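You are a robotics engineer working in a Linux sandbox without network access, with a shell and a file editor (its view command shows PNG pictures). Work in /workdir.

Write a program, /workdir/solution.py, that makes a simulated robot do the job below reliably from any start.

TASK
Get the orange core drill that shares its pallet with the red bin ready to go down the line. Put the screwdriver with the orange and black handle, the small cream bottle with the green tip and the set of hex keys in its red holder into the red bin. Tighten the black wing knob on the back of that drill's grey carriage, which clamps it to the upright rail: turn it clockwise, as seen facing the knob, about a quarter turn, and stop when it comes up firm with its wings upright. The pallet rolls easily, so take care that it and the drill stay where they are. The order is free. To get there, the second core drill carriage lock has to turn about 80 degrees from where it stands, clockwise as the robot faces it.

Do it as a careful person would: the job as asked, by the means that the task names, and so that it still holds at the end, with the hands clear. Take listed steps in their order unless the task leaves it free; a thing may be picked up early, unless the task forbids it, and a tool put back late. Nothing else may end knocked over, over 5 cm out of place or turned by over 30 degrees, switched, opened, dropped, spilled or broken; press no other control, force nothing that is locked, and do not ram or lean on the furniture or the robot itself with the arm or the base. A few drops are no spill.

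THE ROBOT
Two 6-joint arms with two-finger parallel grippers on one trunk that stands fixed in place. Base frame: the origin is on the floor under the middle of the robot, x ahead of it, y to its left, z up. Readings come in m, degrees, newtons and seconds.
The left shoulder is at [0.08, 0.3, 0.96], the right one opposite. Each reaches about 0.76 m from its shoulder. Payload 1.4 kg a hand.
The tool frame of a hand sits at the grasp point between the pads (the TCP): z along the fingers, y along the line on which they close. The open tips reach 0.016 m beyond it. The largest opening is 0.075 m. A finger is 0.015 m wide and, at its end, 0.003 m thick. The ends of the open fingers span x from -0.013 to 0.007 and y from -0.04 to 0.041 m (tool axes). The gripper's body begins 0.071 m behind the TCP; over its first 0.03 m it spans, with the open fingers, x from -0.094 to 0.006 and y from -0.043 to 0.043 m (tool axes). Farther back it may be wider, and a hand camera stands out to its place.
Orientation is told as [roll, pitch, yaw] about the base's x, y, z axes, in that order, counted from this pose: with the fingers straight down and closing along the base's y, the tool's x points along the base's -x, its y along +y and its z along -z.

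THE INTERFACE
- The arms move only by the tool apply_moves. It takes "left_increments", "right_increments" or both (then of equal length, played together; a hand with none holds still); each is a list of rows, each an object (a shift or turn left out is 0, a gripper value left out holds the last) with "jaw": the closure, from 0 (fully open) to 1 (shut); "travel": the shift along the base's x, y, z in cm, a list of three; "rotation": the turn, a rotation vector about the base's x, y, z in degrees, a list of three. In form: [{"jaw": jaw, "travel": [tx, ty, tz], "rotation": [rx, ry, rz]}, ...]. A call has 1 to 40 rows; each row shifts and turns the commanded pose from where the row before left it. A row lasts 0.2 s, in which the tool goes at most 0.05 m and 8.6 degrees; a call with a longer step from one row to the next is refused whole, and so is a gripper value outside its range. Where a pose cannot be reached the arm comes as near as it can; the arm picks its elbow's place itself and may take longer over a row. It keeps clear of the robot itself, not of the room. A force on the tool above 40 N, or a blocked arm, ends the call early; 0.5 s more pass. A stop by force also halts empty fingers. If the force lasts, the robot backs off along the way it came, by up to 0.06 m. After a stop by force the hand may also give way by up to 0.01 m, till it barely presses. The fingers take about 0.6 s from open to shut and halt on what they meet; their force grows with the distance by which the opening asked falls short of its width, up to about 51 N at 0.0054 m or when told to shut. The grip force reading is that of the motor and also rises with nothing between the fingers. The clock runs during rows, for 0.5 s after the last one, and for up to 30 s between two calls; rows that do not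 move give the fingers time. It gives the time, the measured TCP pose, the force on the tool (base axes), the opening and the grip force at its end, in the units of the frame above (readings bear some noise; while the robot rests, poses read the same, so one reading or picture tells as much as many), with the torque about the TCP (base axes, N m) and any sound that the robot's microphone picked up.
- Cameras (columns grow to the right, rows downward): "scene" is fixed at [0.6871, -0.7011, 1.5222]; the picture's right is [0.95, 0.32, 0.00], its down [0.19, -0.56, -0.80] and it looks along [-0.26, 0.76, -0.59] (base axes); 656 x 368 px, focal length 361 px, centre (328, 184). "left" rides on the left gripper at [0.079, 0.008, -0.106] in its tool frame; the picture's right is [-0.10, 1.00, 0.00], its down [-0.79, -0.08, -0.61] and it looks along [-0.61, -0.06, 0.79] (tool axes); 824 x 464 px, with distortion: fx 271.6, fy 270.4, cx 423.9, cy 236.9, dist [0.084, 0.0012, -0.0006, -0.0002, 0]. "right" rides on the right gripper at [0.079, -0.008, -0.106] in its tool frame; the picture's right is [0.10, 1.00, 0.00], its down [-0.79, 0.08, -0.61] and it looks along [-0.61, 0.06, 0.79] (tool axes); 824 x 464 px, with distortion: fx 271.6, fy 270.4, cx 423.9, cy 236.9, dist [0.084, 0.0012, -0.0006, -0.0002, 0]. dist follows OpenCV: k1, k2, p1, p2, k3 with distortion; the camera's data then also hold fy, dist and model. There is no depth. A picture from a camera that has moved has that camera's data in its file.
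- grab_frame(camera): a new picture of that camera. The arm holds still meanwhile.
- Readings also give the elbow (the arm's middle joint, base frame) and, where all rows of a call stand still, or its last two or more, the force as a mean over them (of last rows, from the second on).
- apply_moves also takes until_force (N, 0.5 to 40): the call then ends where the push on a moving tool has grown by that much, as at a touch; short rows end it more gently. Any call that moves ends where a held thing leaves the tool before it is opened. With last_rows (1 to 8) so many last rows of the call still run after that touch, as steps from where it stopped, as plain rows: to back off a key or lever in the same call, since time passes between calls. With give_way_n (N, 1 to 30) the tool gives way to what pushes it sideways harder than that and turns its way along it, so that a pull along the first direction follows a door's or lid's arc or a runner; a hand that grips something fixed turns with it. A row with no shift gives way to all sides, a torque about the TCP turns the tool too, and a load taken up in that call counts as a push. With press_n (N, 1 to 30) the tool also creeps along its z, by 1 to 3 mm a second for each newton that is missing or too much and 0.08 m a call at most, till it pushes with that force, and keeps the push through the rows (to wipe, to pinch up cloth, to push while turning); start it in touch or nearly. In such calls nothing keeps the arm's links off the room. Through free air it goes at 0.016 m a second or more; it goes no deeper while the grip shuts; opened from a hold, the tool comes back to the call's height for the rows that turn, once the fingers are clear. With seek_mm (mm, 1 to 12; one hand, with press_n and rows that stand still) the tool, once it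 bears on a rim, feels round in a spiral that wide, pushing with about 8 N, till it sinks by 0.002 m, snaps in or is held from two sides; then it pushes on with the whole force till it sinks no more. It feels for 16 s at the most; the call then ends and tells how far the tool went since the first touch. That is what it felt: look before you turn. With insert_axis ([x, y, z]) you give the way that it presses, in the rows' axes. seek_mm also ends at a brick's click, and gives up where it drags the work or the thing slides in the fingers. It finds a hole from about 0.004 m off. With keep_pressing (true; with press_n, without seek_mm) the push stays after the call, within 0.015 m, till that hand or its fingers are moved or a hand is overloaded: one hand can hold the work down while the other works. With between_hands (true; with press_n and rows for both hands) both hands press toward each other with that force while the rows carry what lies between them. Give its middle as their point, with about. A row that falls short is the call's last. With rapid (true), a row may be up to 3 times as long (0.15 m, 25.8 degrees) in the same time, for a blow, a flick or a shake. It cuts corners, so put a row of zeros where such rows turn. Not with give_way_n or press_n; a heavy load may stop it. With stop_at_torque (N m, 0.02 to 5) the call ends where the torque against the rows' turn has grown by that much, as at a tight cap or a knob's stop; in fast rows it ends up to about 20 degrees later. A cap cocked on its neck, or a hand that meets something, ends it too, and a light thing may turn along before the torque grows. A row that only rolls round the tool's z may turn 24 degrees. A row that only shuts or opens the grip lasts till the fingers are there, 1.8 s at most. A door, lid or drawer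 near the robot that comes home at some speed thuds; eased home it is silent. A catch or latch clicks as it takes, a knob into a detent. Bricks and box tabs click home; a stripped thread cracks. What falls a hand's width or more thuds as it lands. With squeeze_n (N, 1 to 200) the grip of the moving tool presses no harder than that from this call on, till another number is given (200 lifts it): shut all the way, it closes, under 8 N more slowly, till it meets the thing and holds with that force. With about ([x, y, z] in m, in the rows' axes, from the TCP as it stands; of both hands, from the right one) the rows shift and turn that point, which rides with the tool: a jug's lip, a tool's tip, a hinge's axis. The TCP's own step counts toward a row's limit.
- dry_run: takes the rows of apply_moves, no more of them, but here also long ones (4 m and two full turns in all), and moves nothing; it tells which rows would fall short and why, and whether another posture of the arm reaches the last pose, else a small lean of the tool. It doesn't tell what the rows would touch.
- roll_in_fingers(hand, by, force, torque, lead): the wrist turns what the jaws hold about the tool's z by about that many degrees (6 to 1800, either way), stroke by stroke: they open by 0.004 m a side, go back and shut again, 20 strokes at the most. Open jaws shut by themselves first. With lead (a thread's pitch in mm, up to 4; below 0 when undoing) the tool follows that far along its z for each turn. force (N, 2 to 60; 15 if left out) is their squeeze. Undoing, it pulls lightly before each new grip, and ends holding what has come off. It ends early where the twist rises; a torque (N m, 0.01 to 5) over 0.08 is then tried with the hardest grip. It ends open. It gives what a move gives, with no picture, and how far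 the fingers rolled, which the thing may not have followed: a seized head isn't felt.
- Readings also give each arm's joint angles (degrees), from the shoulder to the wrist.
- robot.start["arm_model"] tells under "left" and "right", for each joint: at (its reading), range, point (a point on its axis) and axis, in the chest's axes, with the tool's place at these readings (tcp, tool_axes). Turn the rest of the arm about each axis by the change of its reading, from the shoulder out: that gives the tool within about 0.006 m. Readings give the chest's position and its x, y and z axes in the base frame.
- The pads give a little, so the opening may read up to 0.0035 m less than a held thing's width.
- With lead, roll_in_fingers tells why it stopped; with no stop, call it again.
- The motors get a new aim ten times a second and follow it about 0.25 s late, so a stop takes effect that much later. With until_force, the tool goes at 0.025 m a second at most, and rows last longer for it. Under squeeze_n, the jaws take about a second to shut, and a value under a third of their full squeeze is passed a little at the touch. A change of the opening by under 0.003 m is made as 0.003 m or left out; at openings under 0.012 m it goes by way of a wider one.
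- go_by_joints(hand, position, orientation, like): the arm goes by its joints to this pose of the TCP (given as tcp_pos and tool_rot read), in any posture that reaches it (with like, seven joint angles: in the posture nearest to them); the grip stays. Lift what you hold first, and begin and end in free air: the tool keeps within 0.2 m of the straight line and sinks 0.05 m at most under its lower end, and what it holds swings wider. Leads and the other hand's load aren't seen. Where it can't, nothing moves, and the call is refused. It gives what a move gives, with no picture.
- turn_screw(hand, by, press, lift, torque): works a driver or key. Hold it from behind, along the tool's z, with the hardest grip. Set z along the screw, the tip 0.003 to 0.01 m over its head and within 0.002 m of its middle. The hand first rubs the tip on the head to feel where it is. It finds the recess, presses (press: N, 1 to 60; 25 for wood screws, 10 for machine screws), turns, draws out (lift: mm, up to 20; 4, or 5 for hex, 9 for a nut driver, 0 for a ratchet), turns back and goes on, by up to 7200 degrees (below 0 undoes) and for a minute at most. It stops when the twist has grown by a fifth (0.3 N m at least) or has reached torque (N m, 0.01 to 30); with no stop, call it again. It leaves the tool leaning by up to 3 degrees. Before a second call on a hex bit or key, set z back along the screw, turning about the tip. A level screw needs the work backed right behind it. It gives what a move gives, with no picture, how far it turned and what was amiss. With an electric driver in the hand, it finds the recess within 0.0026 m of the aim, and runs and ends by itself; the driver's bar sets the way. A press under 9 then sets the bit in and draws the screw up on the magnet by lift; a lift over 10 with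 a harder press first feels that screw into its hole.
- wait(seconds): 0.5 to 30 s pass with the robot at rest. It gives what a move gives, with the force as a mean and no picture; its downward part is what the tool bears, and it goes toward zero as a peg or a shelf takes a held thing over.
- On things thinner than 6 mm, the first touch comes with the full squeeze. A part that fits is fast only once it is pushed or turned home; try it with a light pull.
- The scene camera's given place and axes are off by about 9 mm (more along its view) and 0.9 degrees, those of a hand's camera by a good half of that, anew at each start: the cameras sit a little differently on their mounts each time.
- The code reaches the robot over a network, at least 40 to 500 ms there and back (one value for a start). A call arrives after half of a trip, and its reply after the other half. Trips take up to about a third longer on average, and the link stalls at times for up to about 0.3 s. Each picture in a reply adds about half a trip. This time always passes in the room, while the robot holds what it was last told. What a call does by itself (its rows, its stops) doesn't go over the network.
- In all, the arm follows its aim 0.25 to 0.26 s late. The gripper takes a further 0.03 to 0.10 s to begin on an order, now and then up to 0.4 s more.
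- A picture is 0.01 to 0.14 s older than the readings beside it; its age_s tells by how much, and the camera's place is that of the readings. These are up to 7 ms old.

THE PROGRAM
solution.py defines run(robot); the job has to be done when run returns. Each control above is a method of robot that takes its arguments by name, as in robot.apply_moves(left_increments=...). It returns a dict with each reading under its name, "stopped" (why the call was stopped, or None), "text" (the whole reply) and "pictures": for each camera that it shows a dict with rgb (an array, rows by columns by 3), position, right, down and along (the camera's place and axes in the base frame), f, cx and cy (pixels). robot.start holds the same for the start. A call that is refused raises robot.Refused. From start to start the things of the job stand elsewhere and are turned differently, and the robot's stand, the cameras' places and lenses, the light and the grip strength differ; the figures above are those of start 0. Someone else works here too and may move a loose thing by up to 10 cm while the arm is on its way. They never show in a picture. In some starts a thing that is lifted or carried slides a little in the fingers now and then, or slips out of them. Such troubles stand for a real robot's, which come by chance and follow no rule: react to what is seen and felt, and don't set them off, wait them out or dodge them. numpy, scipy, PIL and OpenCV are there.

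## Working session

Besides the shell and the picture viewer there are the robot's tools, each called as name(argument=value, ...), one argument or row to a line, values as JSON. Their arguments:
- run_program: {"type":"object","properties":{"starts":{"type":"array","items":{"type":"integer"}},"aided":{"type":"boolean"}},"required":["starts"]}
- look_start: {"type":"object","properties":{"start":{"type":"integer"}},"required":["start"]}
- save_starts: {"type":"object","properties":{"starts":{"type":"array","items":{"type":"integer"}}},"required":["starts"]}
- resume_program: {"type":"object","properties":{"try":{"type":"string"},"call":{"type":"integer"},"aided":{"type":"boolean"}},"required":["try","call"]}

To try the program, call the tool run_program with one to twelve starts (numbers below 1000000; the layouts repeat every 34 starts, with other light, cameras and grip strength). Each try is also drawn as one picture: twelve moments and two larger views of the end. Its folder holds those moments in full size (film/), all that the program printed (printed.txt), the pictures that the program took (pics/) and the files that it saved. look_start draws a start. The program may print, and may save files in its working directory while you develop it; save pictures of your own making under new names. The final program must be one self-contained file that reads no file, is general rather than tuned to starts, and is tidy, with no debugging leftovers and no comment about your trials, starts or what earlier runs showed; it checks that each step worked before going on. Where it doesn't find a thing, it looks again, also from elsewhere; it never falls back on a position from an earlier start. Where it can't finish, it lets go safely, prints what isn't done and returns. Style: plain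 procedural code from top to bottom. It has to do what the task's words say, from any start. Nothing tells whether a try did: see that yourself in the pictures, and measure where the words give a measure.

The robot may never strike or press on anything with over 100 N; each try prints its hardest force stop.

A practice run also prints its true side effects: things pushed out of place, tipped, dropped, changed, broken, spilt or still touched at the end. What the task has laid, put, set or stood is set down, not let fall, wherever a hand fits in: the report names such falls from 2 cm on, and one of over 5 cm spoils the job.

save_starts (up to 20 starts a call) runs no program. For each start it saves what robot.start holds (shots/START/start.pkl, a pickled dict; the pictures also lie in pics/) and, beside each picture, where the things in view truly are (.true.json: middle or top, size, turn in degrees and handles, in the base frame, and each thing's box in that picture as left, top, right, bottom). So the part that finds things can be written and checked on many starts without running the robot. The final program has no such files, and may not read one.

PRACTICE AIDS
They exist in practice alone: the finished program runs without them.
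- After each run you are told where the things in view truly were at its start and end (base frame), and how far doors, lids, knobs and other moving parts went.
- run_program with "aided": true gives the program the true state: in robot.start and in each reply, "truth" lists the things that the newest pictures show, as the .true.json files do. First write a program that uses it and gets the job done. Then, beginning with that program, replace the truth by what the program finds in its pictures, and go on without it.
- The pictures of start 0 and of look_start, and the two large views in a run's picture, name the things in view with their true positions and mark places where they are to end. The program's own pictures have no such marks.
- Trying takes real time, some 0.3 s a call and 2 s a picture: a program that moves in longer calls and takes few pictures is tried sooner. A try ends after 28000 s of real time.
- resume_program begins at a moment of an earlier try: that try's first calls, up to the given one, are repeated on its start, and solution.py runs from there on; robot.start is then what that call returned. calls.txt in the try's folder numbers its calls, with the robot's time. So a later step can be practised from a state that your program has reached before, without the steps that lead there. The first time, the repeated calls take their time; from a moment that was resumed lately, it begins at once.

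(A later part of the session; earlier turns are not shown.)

```bash
cd /workdir; cat src/10*.py src/20*.py src/30*.py
```

```text
"""Puts the screwdriver, the hex keys and the bottle into the red bin, and tightens the wing knob.

The arms' readings are some degrees off, so the program first calibrates them by matching the
texture of the pallet's mat between its pictures. Things are found by fitting painted shapes to
those pictures. Each thing is then gripped, carried and set down, by way of a second place on the
pallet where one hand can't do it all. Lengths are in m and angles in radians; a pose is a 4 x 4
matrix, and most functions take a stack of poses as well as a single one.
"""
from collections import Counter
from contextlib import suppress
from functools import cache
from types import SimpleNamespace

import cv2
import numpy as np
from numpy.linalg import inv, norm
from scipy.spatial.transform import Rotation

X, Y, Z = np.eye(3)
DEG = np.pi / 180
rng = np.random.default_rng(0)


# ---------------------------------------------------------------- poses

def turn(vector):
    """The rotation matrix of a rotation vector."""
    vector = np.array(vector, float)
    return Rotation.from_rotvec(vector.reshape(-1, 3)).as_matrix().reshape(vector.shape + (3,))


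def about(axis, angle):
    return turn(np.multiply.outer(angle, axis))


def frame(position=(0, 0, 0), axes=np.eye(3)):
    position = np.asarray(position, float)
    pose = np.zeros(np.broadcast_shapes(position.shape[:-1], axes.shape[:-2]) + (4, 4))
    pose[..., :3, :3], pose[..., :3, 3], pose[..., 3, 3] = axes, position, 1
    return pose


def nudged(pose, step):
    """The pose shifted by step[:3] and turned about its own origin by step[3:]."""
    return frame(pose[..., :3, 3] + step[..., :3], turn(step[..., 3:]) @ pose[..., :3, :3])


def difference(new, old):
    """The step that nudges old onto new."""
    axes = new[..., :3, :3] @ old[..., :3, :3].swapaxes(-1, -2)
    spin = Rotation.from_matrix(axes.reshape(-1, 3, 3)).as_rotvec().reshape(axes.shape[:-1])
    return np.concatenate([new[..., :3, 3] - old[..., :3, 3], spin], -1)


def apart(one, other):
    """How far two poses are from each other, with a turn counted by how far it takes a hand's length."""
    step = difference(one, other)
    return norm(step[:3]) + 0.1 * norm(step[3:])


def placed(pose, points):
    """Points of the pose's own frame, in the frame around it."""
    return points @ pose[..., :3, :3].swapaxes(-1, -2) + pose[..., None, :3, 3]


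def unit(vector):
    return vector / np.maximum(norm(vector, axis=-1, keepdims=True), 1e-9)


def swing(old, new):
    """The shortest turn that takes the direction old to new."""
    angle = np.arccos(np.clip((unit(old) * unit(new)).sum(-1, keepdims=True), -1, 1))
    return turn(unit(np.cross(old, new)) * angle)


def hand_axes(heading, tilt, roll=0.0):
    """The tool's axes with the fingers tilted from straight down toward a heading."""
    return about(Z, heading) @ about(Y, np.pi - tilt) @ about(Z, roll)


# ---------------------------------------------------------------- the arms

HANDS = {"left": 1, "right": -1}
SHOULDER, UPPER_ARM, WRIST = 0.02, 0.264, 0.074
FOREARM = np.array([-0.06, 0, 0.245])
WRIST_TO_TCP = np.array([0.044, 0, 0.1663])
STRAIGHT_ELBOW = np.arctan2(-FOREARM[0], FOREARM[2])
LOWEST = np.array([-148, -88, 26, -88, -88, -118]) * DEG
HIGHEST = np.array([148, 118, 175, 88, 88, 118]) * DEG
FULL_OPENING = 0.075
PARKED = (25, 10, 105, 45, 0, 0)

# What may be amiss with an arm: six joint offsets, then the shift and turn of its camera's
# mount and of its base. These are their usual sizes, and that of the play in each picture.
FLAW_SIZE = np.r_[np.array([0.5, 0.8, 0.5, 2.3, 2.0, 2.3]) * DEG,
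                  [0.005] * 3, [0.5 * DEG] * 3, [0.006] * 3, [0.8 * DEG] * 3]
PLAY_SIZE = 0.12 * DEG
NO_FLAWS = np.zeros(18)


def mirrored(hand, degrees):
    """Joint angles given in degrees for the left arm, for either arm."""
    return np.array(degrees) * DEG * np.where([1, 0, 0, 0, 1, 1], HANDS[hand], 1)


def arm_base(hand, flaws):
    middle = np.array([0.5, 0, 0.75])
    return nudged(frame(middle), flaws[..., 12:]) @ frame([0.06, 0.3 * HANDS[hand], 0.96] - middle)


def arm_frames(hand, flaws, joints):
    """The poses of the elbow, the wrist and the tool at these joint readings."""
    a = np.moveaxis(joints + flaws[..., :6], -1, 0)
    shoulder = (arm_base(hand, flaws) @ frame(axes=about(Z, a[0]))
                @ frame(SHOULDER * X, about(Y, a[1])))
    elbow = shoulder @ frame(UPPER_ARM * Z, about(Y, a[2]))
    wrist = elbow @ frame(FOREARM, about(Y, a[3]))
    tool = wrist @ frame(WRIST * Z, about(X, a[4]) @ about(Z, a[5])) @ frame(WRIST_TO_TCP)
    return elbow, wrist, tool


def tool_pose(hand, flaws, joints):
    return arm_frames(hand, flaws, joints)[2]


def joints_for(hand, flaws, tool, least_bend=10 * DEG):
    """The joint readings that put the tool there, or as near as it gets with the elbow's least bend."""
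    hub = inv(arm_base(hand, flaws)) @ tool @ frame(-WRIST_TO_TCP)
    x, y, z = np.moveaxis(hub[..., :3, 3], -1, 0)
    heading = np.arctan2(y, x)
    axes = about(Z, -heading) @ hub[..., :3, :3]
    pitch = np.arctan2(axes[..., 0, 2], axes[..., 2, 2]) % (2 * np.pi)
    sideways = np.arcsin(np.clip(-axes[..., 1, 2], -1, 1))
    roll = np.arctan2(axes[..., 1, 0], axes[..., 1, 1])
    out, up = np.hypot(x, y) - SHOULDER - WRIST * np.sin(pitch), z - WRIST * np.cos(pitch)
    fore = norm(FOREARM)
    cosine = (out**2 + up**2 - UPPER_ARM**2 - fore**2) / (2 * UPPER_ARM * fore)
    bend = np.arccos(np.clip(cosine, -1, np.cos(least_bend)))
    lift = np.arctan2(out, up) - np.arctan2(fore * np.sin(bend), UPPER_ARM + fore * np.cos(bend))
    elbow = bend + STRAIGHT_ELBOW
    return np.stack([heading, lift, elbow, pitch - lift - elbow, sideways, roll], -1) - flaws[:6]


# One finger's edges as seen from its pad, and balls (x, y, z, radius) that cover the rest.
FINGER = np.array([[x, y, z] for z, back, thick in (
    (16, -9, 3), (8, -14, 4), (0, -20, 5.5), (-8, -25, 7), (-16, -32, 9.5), (-25, -40, 13), (-34, -49, 17),
    (-43, -58, 21), (-52, -68, 24), (-62, -78, 24), (-71, -88, 24))
    for x, y in ((6, 0), (6, thick), (back / 2, thick * 0.8), (back, 2))]) / 1000
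PALM = np.array([[x, y, -0.081, 0.02] for x in (-0.076, -0.044, -0.012) for y in (-0.028, 0, 0.028)]
                + [[-0.044, 0, z, 0.036] for z in (-0.115, -0.14, -0.17)]
                + [[x, 0, -0.122, 0.009] for x in (0.0, 0.018, 0.036, 0.054, 0.07)]
                + [[0.088, 0, -0.117, 0.022]])
WRIST_BALLS = np.array([[0, 0, 0, 0.048], [-0.03, 0, 0.035, 0.035], [-0.065, 0, 0.07, 0.042]])
FOREARM_BALLS = np.array([[0, 0, 0, 0.055]] + [[-0.06, 0, z, 0.04] for z in (0.06, 0.12, 0.18)])
ARM_RADII = np.r_[np.zeros(2 * len(FINGER)), PALM[:, 3], WRIST_BALLS[:, 3], FOREARM_BALLS[:, 3]]


def finger_points(opening):
    """Both fingers' edges in the tool's frame."""
    finger = FINGER + np.multiply.outer(np.asarray(opening) / 2, Y)[..., None, :]
    return np.concatenate([finger, finger * [1, -1, 1]], -2)


def arm_points(hand, flaws, joints, opening):
    """The middles of the balls of ARM_RADII."""
    elbow, wrist, tool = arm_frames(hand, flaws, joints)
    return np.concatenate([placed(tool, finger_points(opening)), placed(tool, PALM[:, :3]),
                           placed(wrist, WRIST_BALLS[:, :3]), placed(elbow, FOREARM_BALLS[:, :3])], -2)


# ---------------------------------------------------------------- the things

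MAT_Z = 0.72
BIN_SIZE = np.array([0.2, 0.14, 0.07])
BIN_WALL = 0.003
BIN_ROOM = BIN_SIZE[:2] / 2 - BIN_WALL
KNOB_HEIGHT = 0.374
TO_PUT_AWAY = ("screwdriver", "hex keys", "bottle")

# What a pixel can look like, and how much better than the bare mat each paint (a row) explains that.
# The first three paints only hide what is behind them, and tell nothing about where a thing is.
MURKY, DARK, GREY, PALE, RED, ORANGE, YELLOW, GREEN, TEAL, BLUE, UNSEEN = range(11)
PLAIN, LABEL, CLUTTER, PLASTIC, KEYS, HANDLE, RUBBER, STEEL, CREAM, NOZZLE, CASTING, BLACK = range(12)
AGREEMENT = np.float32([
    [0, 0.0, 0.0, 0.0, 0.0, 0.0, 0.0, 0.0, 0.0, 0.0, 0],
    [0, 0.0, 1.0, 1.0, 1.0, 0.5, 0.5, 0.0, 0.0, 0.5, 0],
    [0, 0.0, 0.7, 0.9, 0.2, 0.7, 0.7, 0.2, 0.5, 0.7, 0],
    [0, -1.0, -0.8, -0.1, 1.0, 0.0, -0.1, -0.3, -0.7, -0.3, 0],
    [0, -0.6, 0.0, 0.7, -0.3, 0.7, 1.0, 0.8, 0.3, 1.0, 0],
    [0, -0.8, -0.5, 0.5, -0.2, 1.0, 0.7, -0.2, -0.7, -0.3, 0],
    [0, 0.0, 0.1, 0.0, -0.2, -0.3, -0.3, -0.1, -0.3, -0.3, 0],
    [0, -0.2, 0.7, 1.0, 0.8, 0.2, 0.0, -0.2, -0.2, 0.0, 0],
    [0, -1.0, 0.4, 1.0, -0.5, 0.6, 0.6, -0.3, -0.7, -0.3, 0],
    [0, -0.2, -0.8, -0.5, -0.8, -0.8, -0.5, 1.0, 0.3, -0.8, 0],
    [0, -0.5, 0.8, 1.0, 0.0, 0.0, 0.0, -0.1, -0.7, 0.3, 0],
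    [0, 1.0, 0.2, -1.0, -1.0, -1.0, -1.0, -1.0, -1.0, -1.0, 0]])


def block(paint, middle, size, is_round=False):
    """A part of a thing, given in mm: a box, or the cylinder along x that fits into it."""
    return SimpleNamespace(paint=paint, middle=np.float32(middle) / 1000, half=np.float32(size) / 2000,
                           is_round=is_round)


def rod(paint, start, end, radius):
    return block(paint, ((start + end) / 2, 0, 0), (end - start, 2 * radius, 2 * radius), True)


# Each thing's long axis is its x. The drill's origin is on the mat under the knob.
# cue: the paint and the colours to seek it by; rests: the ways it can lie; span: where along x to
# grip it; lean: how far a grip may well lean about x; squeeze and weight: in newtons.
LYING, STANDING, ON_ANY_SIDE = np.eye(3), about(Y, -np.pi / 2), about(X, np.arange(4) * np.pi / 2)
THINGS = {
    "bin": SimpleNamespace(
        parts=[block(PLASTIC, (0, 0, -33.5), (200, 140, 3))]
        + [block(PLASTIC, (98.5 * side, 0, 0), (3, 140, 70)) for side in (-1, 1)]
        + [block(PLASTIC, (0, 68.5 * side, 0), (200, 3, 70)) for side in (-1, 1)]
        + [block(LABEL, (100 * side, 0, 0), (1, 110, 32)) for side in (-1, 1)],
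        cue=(PLASTIC, [RED]), rests=[LYING]),
    "drill": SimpleNamespace(
        parts=[block(CLUTTER, (118, 0, 18), (192, 158, 36)), block(CASTING, (118, 0, 37), (192, 158, 2)),
               block(CLUTTER, (58, 0, 64), (62, 62, 52)), block(CASTING, (58, 0, 185), (46, 50, 190)),
               block(CLUTTER, (58, 0, 640), (46, 50, 340)), block(CLUTTER, (92, 12, 374), (140, 110, 190)),
               block(CLUTTER, (230, 0, 400), (220, 160, 480))]
        + [block(CLUTTER, (x, y, 57), (22, 22, 38)) for x in (34, 202) for y in (-66, 66)],
        cue=(CASTING, [GREY, PALE]), rests=[LYING]),
    "knob": SimpleNamespace(
        parts=[block(BLACK, (0, 0, 0), (16, 36, 6)), rod(BLACK, 8, 20, 3)], cue=(BLACK, [DARK])),
    "bottle": SimpleNamespace(
        parts=[rod(CREAM, -62.5, 17, 19), rod(CREAM, 17, 22, 15.5), rod(CREAM, 22, 28, 11),
               rod(NOZZLE, 28, 39, 7), rod(NOZZLE, 39, 51, 5.5), rod(NOZZLE, 51, 62.5, 4)],
        cue=(NOZZLE, [GREEN]), rests=[STANDING, LYING], span=(-0.03, 0.008), lean=25 * DEG,
        squeeze=25, weight=0.5),
    "hex keys": SimpleNamespace(
        parts=[block(PLASTIC, (0, 16 * side, 0), (105, 4, 28)) for side in (-1, 1)]
        + [block(KEYS, (-11, -6, 8), (72, 14, 7)), block(KEYS, (-19, 7, 8), (56, 12, 6)),
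           block(KEYS, (-41, 0, 2), (14, 26, 15)), block(STEEL, (40, 0, 0), (4, 28, 4)),
           block(PLAIN, (-2, 0, -5), (64, 28, 17))],
        cue=(KEYS, [ORANGE, YELLOW, BLUE, PALE]), rests=ON_ANY_SIDE, span=(-0.042, 0.042), lean=9 * DEG,
        squeeze=40, weight=2.0),
    "screwdriver": SimpleNamespace(
        parts=[rod(HANDLE, -102, -96, 10.5), rod(HANDLE, -96, -81, 15.3), rod(RUBBER, -81, -45, 15.8),
               rod(RUBBER, -45, -25, 14), rod(HANDLE, -25, 1, 13), rod(STEEL, 1, 89, 3),
               rod(RUBBER, 89, 102, 2.5),
               rod(PLAIN, 102, 109, 2.5)],  # Spare room for the tip, which would stay on a rim that it met.
        cue=(HANDLE, [ORANGE]), rests=[LYING], span=(-0.085, -0.012), lean=25 * DEG,
        squeeze=40, weight=0.8),
}


def surface(name, step):
    """Points about a step apart on a thing's parts, and the paint of each."""
    points, paints = [], []
    for part in THINGS[name].parts:
        x, y, z = (np.linspace(-half, half, int(2 * half / step) + 2) for half in part.half)
        if part.is_round:
            angles = np.linspace(0, 2 * np.pi, 4 * len(y) - 4, endpoint=False)
            rim = part.half[1] * np.c_[np.cos(angles), np.sin(angles)]
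        else:
            rim = [(a, b) for a in y for b in z if a in y[[0, -1]] or b in z[[0, -1]]]
        points += [part.middle + (along, *across) for along in x for across in rim]
        paints += [part.paint] * (len(x) * len(rim))
    return np.array(points), np.array(paints)


OUTLINE = {name: surface(name, 0.014 if name in TO_PUT_AWAY else 0.03)[0] for name in THINGS}


def extent(name, axes):
    """The lowest and highest coordinates of a thing about its origin, turned so."""
    lows, highs = [], []
    for part in THINGS[name].parts:
        reach = np.abs(axes) * part.half
        reach = reach[..., 0] + norm(reach[..., 1:], 2 if part.is_round else 1, axis=-1)
        lows.append(axes @ part.middle - reach)
        highs.append(axes @ part.middle + reach)
    return np.min(lows, 0), np.max(highs, 0)


def underside(name, pose):
    """The height of a thing's lowest point."""
    return pose[..., 2, 3] + extent(name, pose[..., :3, :3])[0][..., 2]


def body_of(name, pose):
    """The middle of the part by which a thing is gripped, which is also about where its weight is."""
    return pose[..., :3, 3] + np.mean(getattr(THINGS[name], "span", 0)) * pose[..., :3, 0]


def heading_of(pose):
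    return np.arctan2(pose[1, 0], pose[0, 0])


def at_rest(name, pose, rest, floor=MAT_Z):
    """A thing's pose when it rests in one of its ways, under this pose and headed like it."""
    return frame([*pose[:2, 3], floor - extent(name, rest)[0][2]], about(Z, heading_of(pose)) @ rest)


def solids(name, pose):
    return [(pose @ frame(part.middle), part.half, part.is_round) for part in THINGS[name].parts]


def distance(points, boxes):
    """How far each point is from the nearest solid."""
    flat = np.float32(points.reshape(-1, 3).T)
    nearest = np.ones(flat.shape[1], np.float32)
    for pose, half, is_round in boxes:
        back, half = np.float32(inv(pose)), np.float32(half)
        inside = np.abs(back[:3, :3] @ flat + back[:3, 3:])
        if is_round:
            inside = np.array([inside[0], np.sqrt(inside[1]**2 + inside[2]**2)])
        nearest = np.minimum(nearest, (np.maximum(inside - half[:len(inside), None], 0)**2).sum(0))
    return np.sqrt(nearest).reshape(points.shape[:-1])


def cast(parts, pose, eye, ways, margin=0.0):
    """How far along each ray (a column of ways) the parts are first met, and the paint there."""
    back = np.float32(inv(pose))
    origin = back[..., :3, :3] @ np.float32(eye)[:, None] + back[..., :3, 3:]
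    ways = back[..., :3, :3] @ ways + np.float32(1e-9)
    per_metre, across = 1 / ways, (ways[..., 1:, :]**2).sum(-2)
    depth, paint = np.full(across.shape, np.inf, np.float32), np.zeros(across.shape, np.uint8)
    for part in parts:
        start, half, flat = origin - part.middle[:, None], part.half + margin, 1 if part.is_round else 3
        middle = -start[..., :flat, :] * per_metre[..., :flat, :]
        through = half[:flat, None] * np.abs(per_metre[..., :flat, :])
        enter, leave = (middle - through).max(-2), (middle + through).min(-2)
        if part.is_round:
            middle = -(start[..., 1:, :] * ways[..., 1:, :]).sum(-2) / across
            through = np.sqrt(np.maximum(middle**2 - ((start[..., 1:, :]**2).sum(-2) - half[1]**2) / across, 0))
            enter, leave = np.maximum(enter, middle - through), np.minimum(leave, middle + through)
        first = (enter < leave) & (leave > 0) & (enter < depth)
        depth[first], paint[first] = enter[first], part.paint
    return depth, paint


def over_bin(job, pose):
    """Whether a pose's origin is within the bin's walls, at any height."""
    return bool(np.all(np.abs((inv(job.pose["bin"]) @ pose)[:2, 3]) < BIN_ROOM))


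def down_in_bin(job, name):
    """Whether a thing's last pose is down in the bin, and not across a wall."""
    points = placed(inv(job.pose["bin"]) @ job.pose[name], OUTLINE[name])
    return bool(over_bin(job, job.pose[name]) and np.all(np.abs(points[:, :2]) < BIN_ROOM + 0.02)
                and points[:, 2].min() < 0.01)


def in_bin(job, name):
    """Whether a thing is known to lie in the bin now."""
    return not job.lost & {name, "bin"} and name != job.held and down_in_bin(job, name)
# ---------------------------------------------------------------- pictures and calibration

STRIDE = 2
CELL = 0.002
MAT_GRID = np.stack(np.meshgrid(np.arange(0.3, 1.0, CELL), np.arange(-0.44, 0.4, CELL), MAT_Z,
                                indexing="ij"), -1)[:, :, 0]
PALM_CORNERS = np.array([[x, y, z] for x in (-0.09, 0.006) for y in (-0.045, 0.045) for z in (-0.06, -0.13)])
# Each colour's range of hue, and its least saturation and value.
HUES = ((RED, -20, 11, 0.33, 0.14), (RED, -20, 11, 0.55, 0.055), (ORANGE, 11, 44, 0.27, 0.25),
        (YELLOW, 44, 72, 0.3, 0.45), (GREEN, 95, 149, 0.42, 0.16), (TEAL, 149, 185, 0.42, 0.2),
        (BLUE, 195, 240, 0.3, 0.5))


def blur(image, sigma):
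    return cv2.GaussianBlur(image, (0, 0), sigma)


def grown(mask, by):
    return cv2.dilate(mask.astype(np.uint8), np.ones((2 * by + 1,) * 2, np.uint8)) > 0


def pixels(view, points):
    """The columns and rows at which points of the camera's frame show."""
    fx, fy, cx, cy, k1, k2, p1, p2 = view.lens
    depth = np.maximum(points[..., 2], 0.001)
    x, y = points[..., 0] / depth, points[..., 1] / depth
    r2 = np.minimum(x * x + y * y, 9)
    stretch = 1 + (k1 + k2 * r2) * r2 + 2 * p1 * y + 2 * p2 * x
    return fx * (x * stretch + p2 * r2) + cx, fy * (y * stretch + p1 * r2) + cy


@cache
def ray_grid(lens, shape):
    """The directions in the camera's frame of every STRIDE-th pixel, as columns."""
    fx, fy, cx, cy, *distortion = lens
    grid = np.float32(np.mgrid[:shape[0]:STRIDE, :shape[1]:STRIDE][::-1].reshape(2, -1).T)
    matrix = np.array([[fx, 0, cx], [0, fy, cy], [0, 0, 1]])
    flat = cv2.undistortPoints(grid[:, None], matrix, np.array(distortion))
    return np.float32([*flat[:, 0].T, np.ones(len(flat))])


def silhouette(view, pose, points):
    """The pixels covered by a convex body, given by its points and their frame in the camera's."""
    points = placed(pose, points)
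    points = points[points[:, 2] > 0.3 * norm(points, axis=1)]
    mask = np.zeros(view.shape, np.uint8)
    if len(points):
        cv2.fillConvexPoly(mask, cv2.convexHull(np.int32(pixels(view, points)).T.copy()), 1)
    return mask > 0


def classify(rgb, mat_colour):
    """Each pixel's colour; greys count by how much brighter or more creamy they are than the mat."""
    hue, saturation, value = cv2.split(cv2.cvtColor(blur(rgb, 0.6), cv2.COLOR_RGB2HSV))
    red, green, blue = cv2.split(blur(rgb, 1.5) * mat_colour.mean() / mat_colour)
    colours = np.digitize(value, np.r_[0.055, 1.4 * mat_colour.max() + np.array([0.06, 0.22])]).astype(np.uint8)
    colours[np.minimum(red, green) - blue > 0.035 * (value + 0.15)] = PALE
    for colour, first, last, least_saturation, least_value in HUES:
        colours[((hue - first) % 360 < last - first) & (saturation > least_saturation)
                & (value > least_value)] = colour
    return colours


def read_camera(picture):
    axes = Rotation.from_matrix(np.transpose([picture["right"], picture["down"], picture["along"]]))
    return frame(picture["position"], axes.as_matrix())


def add_view(job, hand, picture):
    """Keeps a picture: its colours, with the fingers masked, and the pixels that may be bare mat."""
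    rgb, mount = np.float32(picture["rgb"]) / 255, job.mount[hand]
    lens = [picture[key] for key in ("f", "fy", "cx", "cy")] + list(picture["dist"][:4])
    view = SimpleNamespace(hand=hand, joints=joints_for(hand, NO_FLAWS, read_camera(picture) @ inv(mount)),
                           play=np.zeros(6), lens=tuple(map(float, lens)), shape=rgb.shape[:2], links=[])
    view.camera = camera_pose(job, view, np.r_[job.fit[hand], view.play])
    tool = inv(nudged(mount, job.flaws[hand][6:12]))
    parts = [*np.split(finger_points(job.opening[hand]), 2), PALM_CORNERS]
    fingers = grown(np.any([silhouette(view, tool, part) for part in parts], 0), 6 if job.calibrated else 14)
    smooth = blur(rgb, 1)
    view.shade = np.log(smooth.mean(2) + 0.04)
    edges = np.hypot(cv2.Sobel(view.shade, -1, 1, 0), cv2.Sobel(view.shade, -1, 0, 1)) / 8
    colourful = np.ptp(smooth, axis=2) > 0.3 * (smooth.max(2) + 0.08)
    view.bare = ~grown(colourful | (edges > 0.09) | (smooth.mean(2) > 0.67) | fingers, 3)
    mat = view.bare & silhouette(view, inv(view.camera), MAT_GRID[50:250:5, ::5].reshape(-1, 3))
    if mat.sum() > 3000:
        job.mat_colour[hand] = np.median(smooth[mat], axis=0) + 0.001
    view.colours = np.where(fingers, UNSEEN, classify(rgb, job.mat_colour[hand]))[::STRIDE, ::STRIDE].ravel()
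    view.ways = ray_grid(view.lens, view.shape)
    job.views.append(view)
    return view


def camera_pose(job, view, fit):
    """Where a view's camera was, given its arm's flaws and its own play in units of their sizes."""
    flaws = fit[..., :18] * FLAW_SIZE
    tool = tool_pose(view.hand, flaws, view.joints + fit[..., 18:] * PLAY_SIZE)
    return tool @ nudged(job.mount[view.hand], flaws[..., 6:12])


def mat_texture(view):
    """The mat's mottling as seen from straight above."""
    columns, rows = np.float32(pixels(view, placed(inv(view.camera), MAT_GRID)))
    steep = unit(MAT_GRID - view.camera[:3, 3])[..., 2] < -0.3
    valid = np.float32((cv2.remap(np.float32(view.bare), columns, rows, cv2.INTER_LINEAR) > 0.99) & steep)
    shade = cv2.remap(view.shade, columns, rows, cv2.INTER_LINEAR) * valid
    fine, coarse = (blur(shade, sigma) / (blur(valid, sigma) + 1e-6) for sigma in (1, 4))
    mottle = (fine - coarse) * valid
    mottle /= np.sqrt(blur(mottle**2, 6) / (blur(valid, 6) + 1e-6) + 0.004**2)
    return SimpleNamespace(mottle=np.clip(mottle, -2.5, 2.5), valid=valid, camera=view.camera)


def match_textures(one, other, reach, half=12):
    """The same spots of the mat in each of two cameras' frames, or None where too few agree."""
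    side = 2 * half + 1
    shared = cv2.blur(one.valid * other.valid, (side, side))
    padded = np.pad(other.mottle, reach)
    pairs = []
    for i, j in np.argwhere(shared[half:-half:half, half:-half:half] > 0.6) * half:
        likeness = cv2.matchTemplate(padded[i:i + side + 2 * reach, j:j + side + 2 * reach],
                                     one.mottle[i:i + side, j:j + side], cv2.TM_CCORR)
        peak = np.array(np.unravel_index(likeness.argmax(), likeness.shape))
        is_clear = likeness.max() > 0.45 * side**2 * shared[i + half, j + half]
        if is_clear and 0 < min(peak) <= max(peak) < 2 * reach:
            before, after = (likeness[tuple(peak[:, None] + step * np.eye(2, dtype=int))] for step in (-1, 1))
            shift = peak - reach + (after - before) / (4 * likeness.max() - 2 * after - 2 * before + 1e-6)
            pairs.append(np.array([i, j]) + half + [0 * shift, shift])
    if len(pairs) < 10:
        return None
    pairs = np.stack(pairs, 1)
    agree = cv2.findHomography(pairs[0], pairs[1], cv2.RANSAC, 1.0)[1]
    if agree is None or agree.sum() < max(10, 0.3 * len(agree)):
        return None
    spots = MAT_GRID[0, 0] + np.pad(pairs[:, agree[:, 0] > 0] * CELL, ((0, 0), (0, 0), (0, 1)))
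    return placed(inv(one.camera), spots[0]), placed(inv(other.camera), spots[1])


def link_view(job, index, reach, most):
    """Ties a view to the earlier ones that share most of the mat with it."""
    view = job.views[index]
    view.texture, view.links = mat_texture(view), []
    shared = [(other.texture.valid * view.texture.valid).sum() for other in job.views[:index]]
    for earlier in np.argsort(shared)[::-1][:most]:
        spots = match_textures(view.texture, job.views[earlier].texture, reach)
        if spots is not None:
            view.links.append((earlier, *spots))


def on_mat(camera, directions):
    """Where a camera's rays meet the mat, and how that changes as the camera is nudged."""
    way = directions @ camera[:3, :3].T
    way = way * (MAT_Z - camera[2, 3]) / way[:, 2:]
    by_shift = np.eye(2, 3) - (way[:, :2] / way[:, 2:])[:, :, None] * Z
    return camera[:2, 3] + way[:, :2], np.concatenate([by_shift, np.cross(way[:, None], by_shift)], -1)


def calibrate(job, rounds):
    """Fits the arms' flaws and each view's play so that all views agree about the mat."""
    fit = np.concatenate([job.fit[hand] for hand in HANDS] + [view.play for view in job.views])
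    slots = [np.r_[np.arange(18) + 18 * list(HANDS).index(view.hand), np.arange(6) + 36 + 6 * i]
             for i, view in enumerate(job.views)]
    for _ in range(rounds):
        cameras = np.array([camera_pose(job, view, fit[slot] + 0.01 * np.eye(25, 24, -1))
                            for view, slot in zip(job.views, slots)])
        slopes = difference(cameras[:, 1:], cameras[:, :1]) / 0.01
        curvature, gradient = np.eye(len(fit)), fit.copy()
        for a, view in enumerate(job.views):
            for b, spots_a, spots_b in view.links:
                (at_a, by_a), (at_b, by_b) = on_mat(cameras[a, 0], spots_a), on_mat(cameras[b, 0], spots_b)
                error, slope = at_a - at_b, np.concatenate([by_a, -by_b], -1)
                # Errors count relative to the cameras' height, or the fit would shrink the scene.
                slope[:, :, [2, 8]] -= error[:, :, None] / (cameras[[a, b], 0, 2, 3] - MAT_Z).sum()
                size = norm(error, axis=1)
                weighted = slope * (0.15 / (max(0.001, np.median(size))**2 + size**2))[:, None, None]
                chain = np.zeros((12, len(fit)))
                chain[:6, slots[a]], chain[6:, slots[b]] = slopes[a].T, slopes[b].T
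                curvature += chain.T @ np.tensordot(weighted, slope, ([0, 1], [0, 1])) @ chain
                gradient += np.tensordot(error, weighted) @ chain
        fit -= np.linalg.solve(curvature, gradient)
    for view, slot in zip(job.views, slots):
        job.fit[view.hand], view.play = fit[slot[:18]], fit[slot[18:]]
        job.flaws[view.hand] = job.fit[view.hand] * FLAW_SIZE + np.pad(view.play * PLAY_SIZE, (0, 12))
        view.camera = camera_pose(job, view, fit[slot])
```

```bash
cd /workdir; cat src/35*.py
```

```text
# ---------------------------------------------------------------- finding things

STIFFNESS = 40.0
GOOD_AGREEMENT = 0.3
AMPLE_SUPPORT = 2000


def glimpse(job, view, name):
    """A view's rays, each with its colour, and with the depth and agreement of what else it meets.

    For the glossy knob, dark is what is much darker or else brighter than the carriage around it.
    """
    eye, ways = view.camera[:3, 3], np.float32(view.camera[:3, :3]) @ view.ways
    colours, depth = view.colours, np.full(len(view.colours), np.inf, np.float32)
    ahead = eye[0] + ways[0] * (eye[2] - MAT_Z) / np.maximum(-ways[2], 1e-6)
    paint = np.where((ways[2] < 0) & (ahead > 0.37) & (ahead < 1.05), PLAIN, CLUTTER)
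    if name == "knob":
        away = (job.pose["drill"][:3, 3] + KNOB_HEIGHT * Z - eye) @ view.camera[:3, 2]
        levels = np.uint8(75 * view.shade + 245)
        around = cv2.medianBlur(levels, int(0.025 * view.lens[0] / max(away, 0.1)) * 2 + 1)
        darker = (np.float32(around) - levels)[::STRIDE, ::STRIDE].ravel() / 75
        colours = np.select([colours == UNSEEN, darker > 0.5, darker > 0.2, darker > -0.15],
                            [UNSEEN, DARK, GREY, PALE], DARK)
    for other in sorted(job.pose.keys() - job.lost - {name, "knob"}) if name != "knob" else ():
        its_depth, its_paint = cast(THINGS[other].parts, job.pose[other], eye, ways)
        paint, depth = np.where(its_depth < depth, its_paint, paint), np.minimum(depth, its_depth)
    explained = np.maximum(AGREEMENT[paint, colours], np.float32(-0.5) * (paint == PLASTIC)) * (name != "knob")
    return SimpleNamespace(view=view, eye=eye, ways=ways, colours=colours, depth=depth, explained=explained)


def narrowed(sight, name, pose, margin, count=1500):
    """Some of a sight's rays that pass near a thing, each standing for the same area on it, in mm^2."""
    parts = [part for part in THINGS[name].parts if part.paint > CLUTTER]
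    depth = cast(parts, pose, sight.eye, sight.ways, margin)[0] + margin
    near = np.flatnonzero((depth < sight.depth + margin) & (sight.colours != UNSEEN))
    spacing = 1000 * STRIDE * np.maximum(depth[near], 0.04) / sight.view.lens[0]
    areas = spacing**2 / norm(sight.ways[:, near], axis=0)
    if len(near):
        near = near[np.searchsorted(np.cumsum(areas), np.linspace(0, 0.9999, count) * areas.sum())]
    return SimpleNamespace(eye=sight.eye, ways=sight.ways[:, near], colours=sight.colours[near],
                           depth=sight.depth[near], explained=sight.explained[near], unit=areas.sum() / count)


def shown_paint(sight, name, poses):
    """The paint that each ray would show with the thing at each pose."""
    depth, paint = cast(THINGS[name].parts, poses, sight.eye, sight.ways)
    return np.where((depth < sight.depth + 0.004) & (paint > CLUTTER), paint, PLAIN)


def support(sights, name, poses):
    """The area that speaks for each pose of a thing, less that which speaks against it."""
    total = np.zeros(poses.shape[:-2])
    for sight in sights:
        paint = shown_paint(sight, name, poses)
        total += sight.unit * ((AGREEMENT[paint, sight.colours] - sight.explained) * (paint != PLAIN)).sum(-1)
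    return total


def judge(sights, name, pose):
    """The area of a thing that should show, its mean agreement, and whether its telling colour is there."""
    cue_paint, cue_colours = THINGS[name].cue
    area, agreement, asked, told = sum((sight.unit * np.array([
        np.isin(paint, (PLAIN, RUBBER), invert=True), AGREEMENT[paint, sight.colours], paint == cue_paint,
        (paint == cue_paint) & np.isin(sight.colours, cue_colours) & (sight.explained < 0.8)]).sum(1)
        for sight in sights for paint in [shown_paint(sight, name, pose)]), np.full(4, 1e-6))
    return SimpleNamespace(area=area, agreement=agreement / area, telling=told > max(60, 0.2 * asked))


def refine(sights, name, pose, nudges, rounds=12, count=60):
    """The best supported pose near this one, by mixing the given likely nudges."""
    def ranked(steps):
        poses = nudged(pose, steps @ nudges)
        sunk = np.maximum(MAT_Z - underside(name, poses), 0) / 0.001
        return steps[np.argsort(STIFFNESS * ((steps**2).sum(1) + sunk**2) - support(sights, name, poses))]
    mean, spread = np.zeros(len(nudges)), np.eye(len(nudges))
    for _ in range(rounds):
        best = ranked(rng.multivariate_normal(mean, spread, count))[:count // 5]
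        spread = 0.3 * spread + 0.7 * (best - mean).T @ (best - mean) / len(best)
        mean = best.mean(0)
    return nudged(pose, ranked(np.array([mean, 0 * mean]))[0] @ nudges)


def freedom(job, name, pose):
    """The ways in which a thing may be off its pose, as rows of likely nudges."""
    shifts, turns = 0.003 * np.array([X, Y]), 2 * DEG * np.array([Z])
    if name == job.held:
        # Between the pads a thing can only slide downward and pivot.
        across = tool_now(job, job.holder)[:3, 1]
        down = unit(across * across[2] - Z)
        shifts, turns = np.array([0.005 * down, 0.001 * np.cross(down, across)]), 2.5 * DEG * across[None]
    elif name == "knob":
        shifts, turns = 0.003 * np.eye(3), 8 * DEG * pose[:3, :1].T
    elif name == "drill":
        turns = turns / 10
    elif name != "bin" and over_bin(job, pose):
        shifts, turns = 0.003 * np.eye(3), 2.5 * DEG * np.eye(3)
    elif pose[2, 0] > 0.7:
        turns = turns[:0]
    return np.vstack([np.pad(shifts, ((0, 0), (0, 3))), np.pad(turns, ((0, 0), (3, 0)))])


def is_likely_place(job, name, poses):
    """The right drill is the one near the bin, and the things to put away are on its pallet."""
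    if name == "bin":
        middle, half = (0.62, 0), (0.3, 0.45)
    elif name == "drill":
        middle, half = (0.62, job.pose["bin"][1, 3]), (0.3, 0.33)
    else:
        middle, half = job.pose["drill"][:2, 3] + (-0.12, -0.018), (0.27, 0.32)
    return np.all(np.abs(body_of(name, poses)[..., :2] - middle) < half, axis=-1)


def guesses(job, name, sights, count=4000):
    """Poses at rest on the pallet that put a point of the thing's telling paint on a pixel of its colour."""
    if name == "knob":
        expected = job.pose.get("knob", job.pose["drill"] @ frame(KNOB_HEIGHT * Z))
        return nudged(expected, rng.normal(size=(count, 6)) * [0.012, 0.007, 0.003, 15 * DEG, 0, 0])
    thing, (points, paints) = THINGS[name], surface(name, 0.01)
    marks, poses = points[paints == thing.cue[0]], [np.zeros((0, 4, 4))]
    heights = MAT_Z - extent(name, np.array(thing.rests))[0][:, 2]
    swivel = 2 * DEG if name == "drill" else np.pi
    for sight in sights:
        unexplained = (sight.explained < 0.5) & (sight.ways[2] < 0)
        cues = np.flatnonzero(np.isin(sight.colours, thing.cue[1]) & unexplained)
        if len(cues):
            ways = sight.ways[:, rng.choice(cues, 8 * count // len(sights))].T
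            rest = rng.integers(len(heights), size=len(ways))
            axes = about(Z, rng.uniform(-swivel, swivel, len(ways))) @ np.array(thing.rests)[rest]
            mark = np.einsum("nij,nj->ni", axes, rng.choice(marks, len(ways)))
            reach = (heights[rest] + mark[:, 2] - sight.eye[2]) / ways[:, 2]
            tried = frame(sight.eye + ways * reach[:, None] - mark, axes)
            poses.append(tried[(reach > 0.03) & is_likely_place(job, name, tried)][:count // len(sights)])
    return np.concatenate(poses)


def rough_support(sights, name, poses):
    """A quick stand-in for support, from a few points of the thing."""
    points, paints = surface(name, 0.004 if name != "drill" else 0.02)
    few = rng.choice(np.flatnonzero(paints > CLUTTER), 100)
    total = np.zeros(len(poses))
    for sight in sights:
        seen = placed(np.float32(inv(sight.view.camera) @ poses), np.float32(0.95 * points[few]))
        (columns, rows), (height, width) = pixels(sight.view, seen), sight.view.shape
        inside = (columns > 0) & (columns < width - STRIDE) & (rows > 0) & (rows < height - STRIDE)
        ray = (np.int32(rows / STRIDE + 0.5) * (width // STRIDE) + np.int32(columns / STRIDE + 0.5)) * inside
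        gains = AGREEMENT[paints[few], sight.colours[ray]] - sight.explained[ray]
        total += (gains * (inside & (seen[..., 2] < sight.depth[ray] + 0.01))).sum(1)
    return total


def turned_over(name, pose):
    """All the ways in which a thing could rest with its body where this pose has it."""
    poses = np.array([at_rest(name, pose, about(Z, half_turn) @ rest)
                      for rest in THINGS[name].rests for half_turn in (0, np.pi)])
    poses[:, :2, 3] += (body_of(name, pose) - body_of(name, poses))[:, :2]
    return poses


def examine(job, name, sights, pose):
    """The best pose near a guess, its support, and whether it looks like the thing."""
    for boldness in (4, 1.5):
        near = [narrowed(sight, name, pose, 0.006 * boldness, 3000 // len(sights)) for sight in sights]
        pose = refine(near, name, pose, boldness * freedom(job, name, pose), 10)
    verdict = judge(near, name, pose)
    fits = verdict.telling and verdict.agreement > GOOD_AGREEMENT and is_likely_place(job, name, pose)
    return SimpleNamespace(pose=pose, support=support(near, name, pose), fits=fits)


def search(job, name, views):
    """Seeks a thing all over the pallet in these views; whether it was found."""
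    sights = [glimpse(job, view, name) for view in views]
    poses, found = guesses(job, name, sights), []
    scores = rough_support(sights, name, poses)
    while np.any(np.isfinite(scores)) and len(found) < 4:
        pose = poses[scores.argmax()]
        close = norm((poses - pose)[:, :3, 3], axis=1) < 0.03
        parallel = np.abs(poses[:, :3, 0] @ pose[:3, 0]) > 0.8
        scores[close & parallel] = -np.inf
        found.append(examine(job, name, sights, pose))
    was_put_in = name in TO_PUT_AWAY and name in job.pose and down_in_bin(job, name)
    if was_put_in:
        found.append(examine(job, name, sights, job.pose[name]))
    if found and name in TO_PUT_AWAY:
        likeliest = max(found, key=lambda find: find.support)
        found += [examine(job, name, sights, pose) for pose in turned_over(name, likeliest.pose)]
    found = [find for find in found if find.fits and find.support > 0]
    if was_put_in:
        # Unless it plainly shows elsewhere, it is covered by the others or shows only red on red.
        found.append(SimpleNamespace(pose=job.pose[name], support=AMPLE_SUPPORT))
    if found:
        job.pose[name] = max(found, key=lambda find: find.support).pose
        job.lost.discard(name)
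    return bool(found)


def follow(job, name, view):
    """Whether a new view shows a thing about where it was; if it has been moved or is gone, it is lost."""
    pose = job.pose[name]
    near = [narrowed(glimpse(job, view, name), name, pose, 0.025, 2500)]
    area = judge(near, name, pose).area
    if area < (120 if name == "knob" else 200):
        return False
    best = refine(near, name, pose, freedom(job, name, pose))
    shifted = refine(near, name, best, 4 * freedom(job, name, pose))
    if (support(near, name, shifted) > support(near, name, best) + 120 + 0.04 * area
            and judge(near, name, shifted).agreement > judge(near, name, best).agreement + 0.04):
        best = shifted
    verdict = judge(near, name, best)
    fits = verdict.agreement > GOOD_AGREEMENT and verdict.area > area / 2
    moved = displacement(name, best, pose) > (0.025 if over_bin(job, pose) else 0.015)
    doubtful = moved or not (fits or verdict.telling)
    # A thing that is doubted time and again is just hard to see from here.
    if doubtful and area > 500 and name != job.held and job.doubts[name] < 4:
        job.doubts[name] += 1
        job.lost.add(name)
    elif fits:
        job.pose[name] = best
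    return fits and name not in job.lost


def displacement(name, new, old):
    """How far a thing's ends lie from where they were."""
    ends = np.outer([end[0] for end in extent(name, np.eye(3))], X)
    return norm(placed(new, ends) - placed(old, ends), axis=1).max()
```

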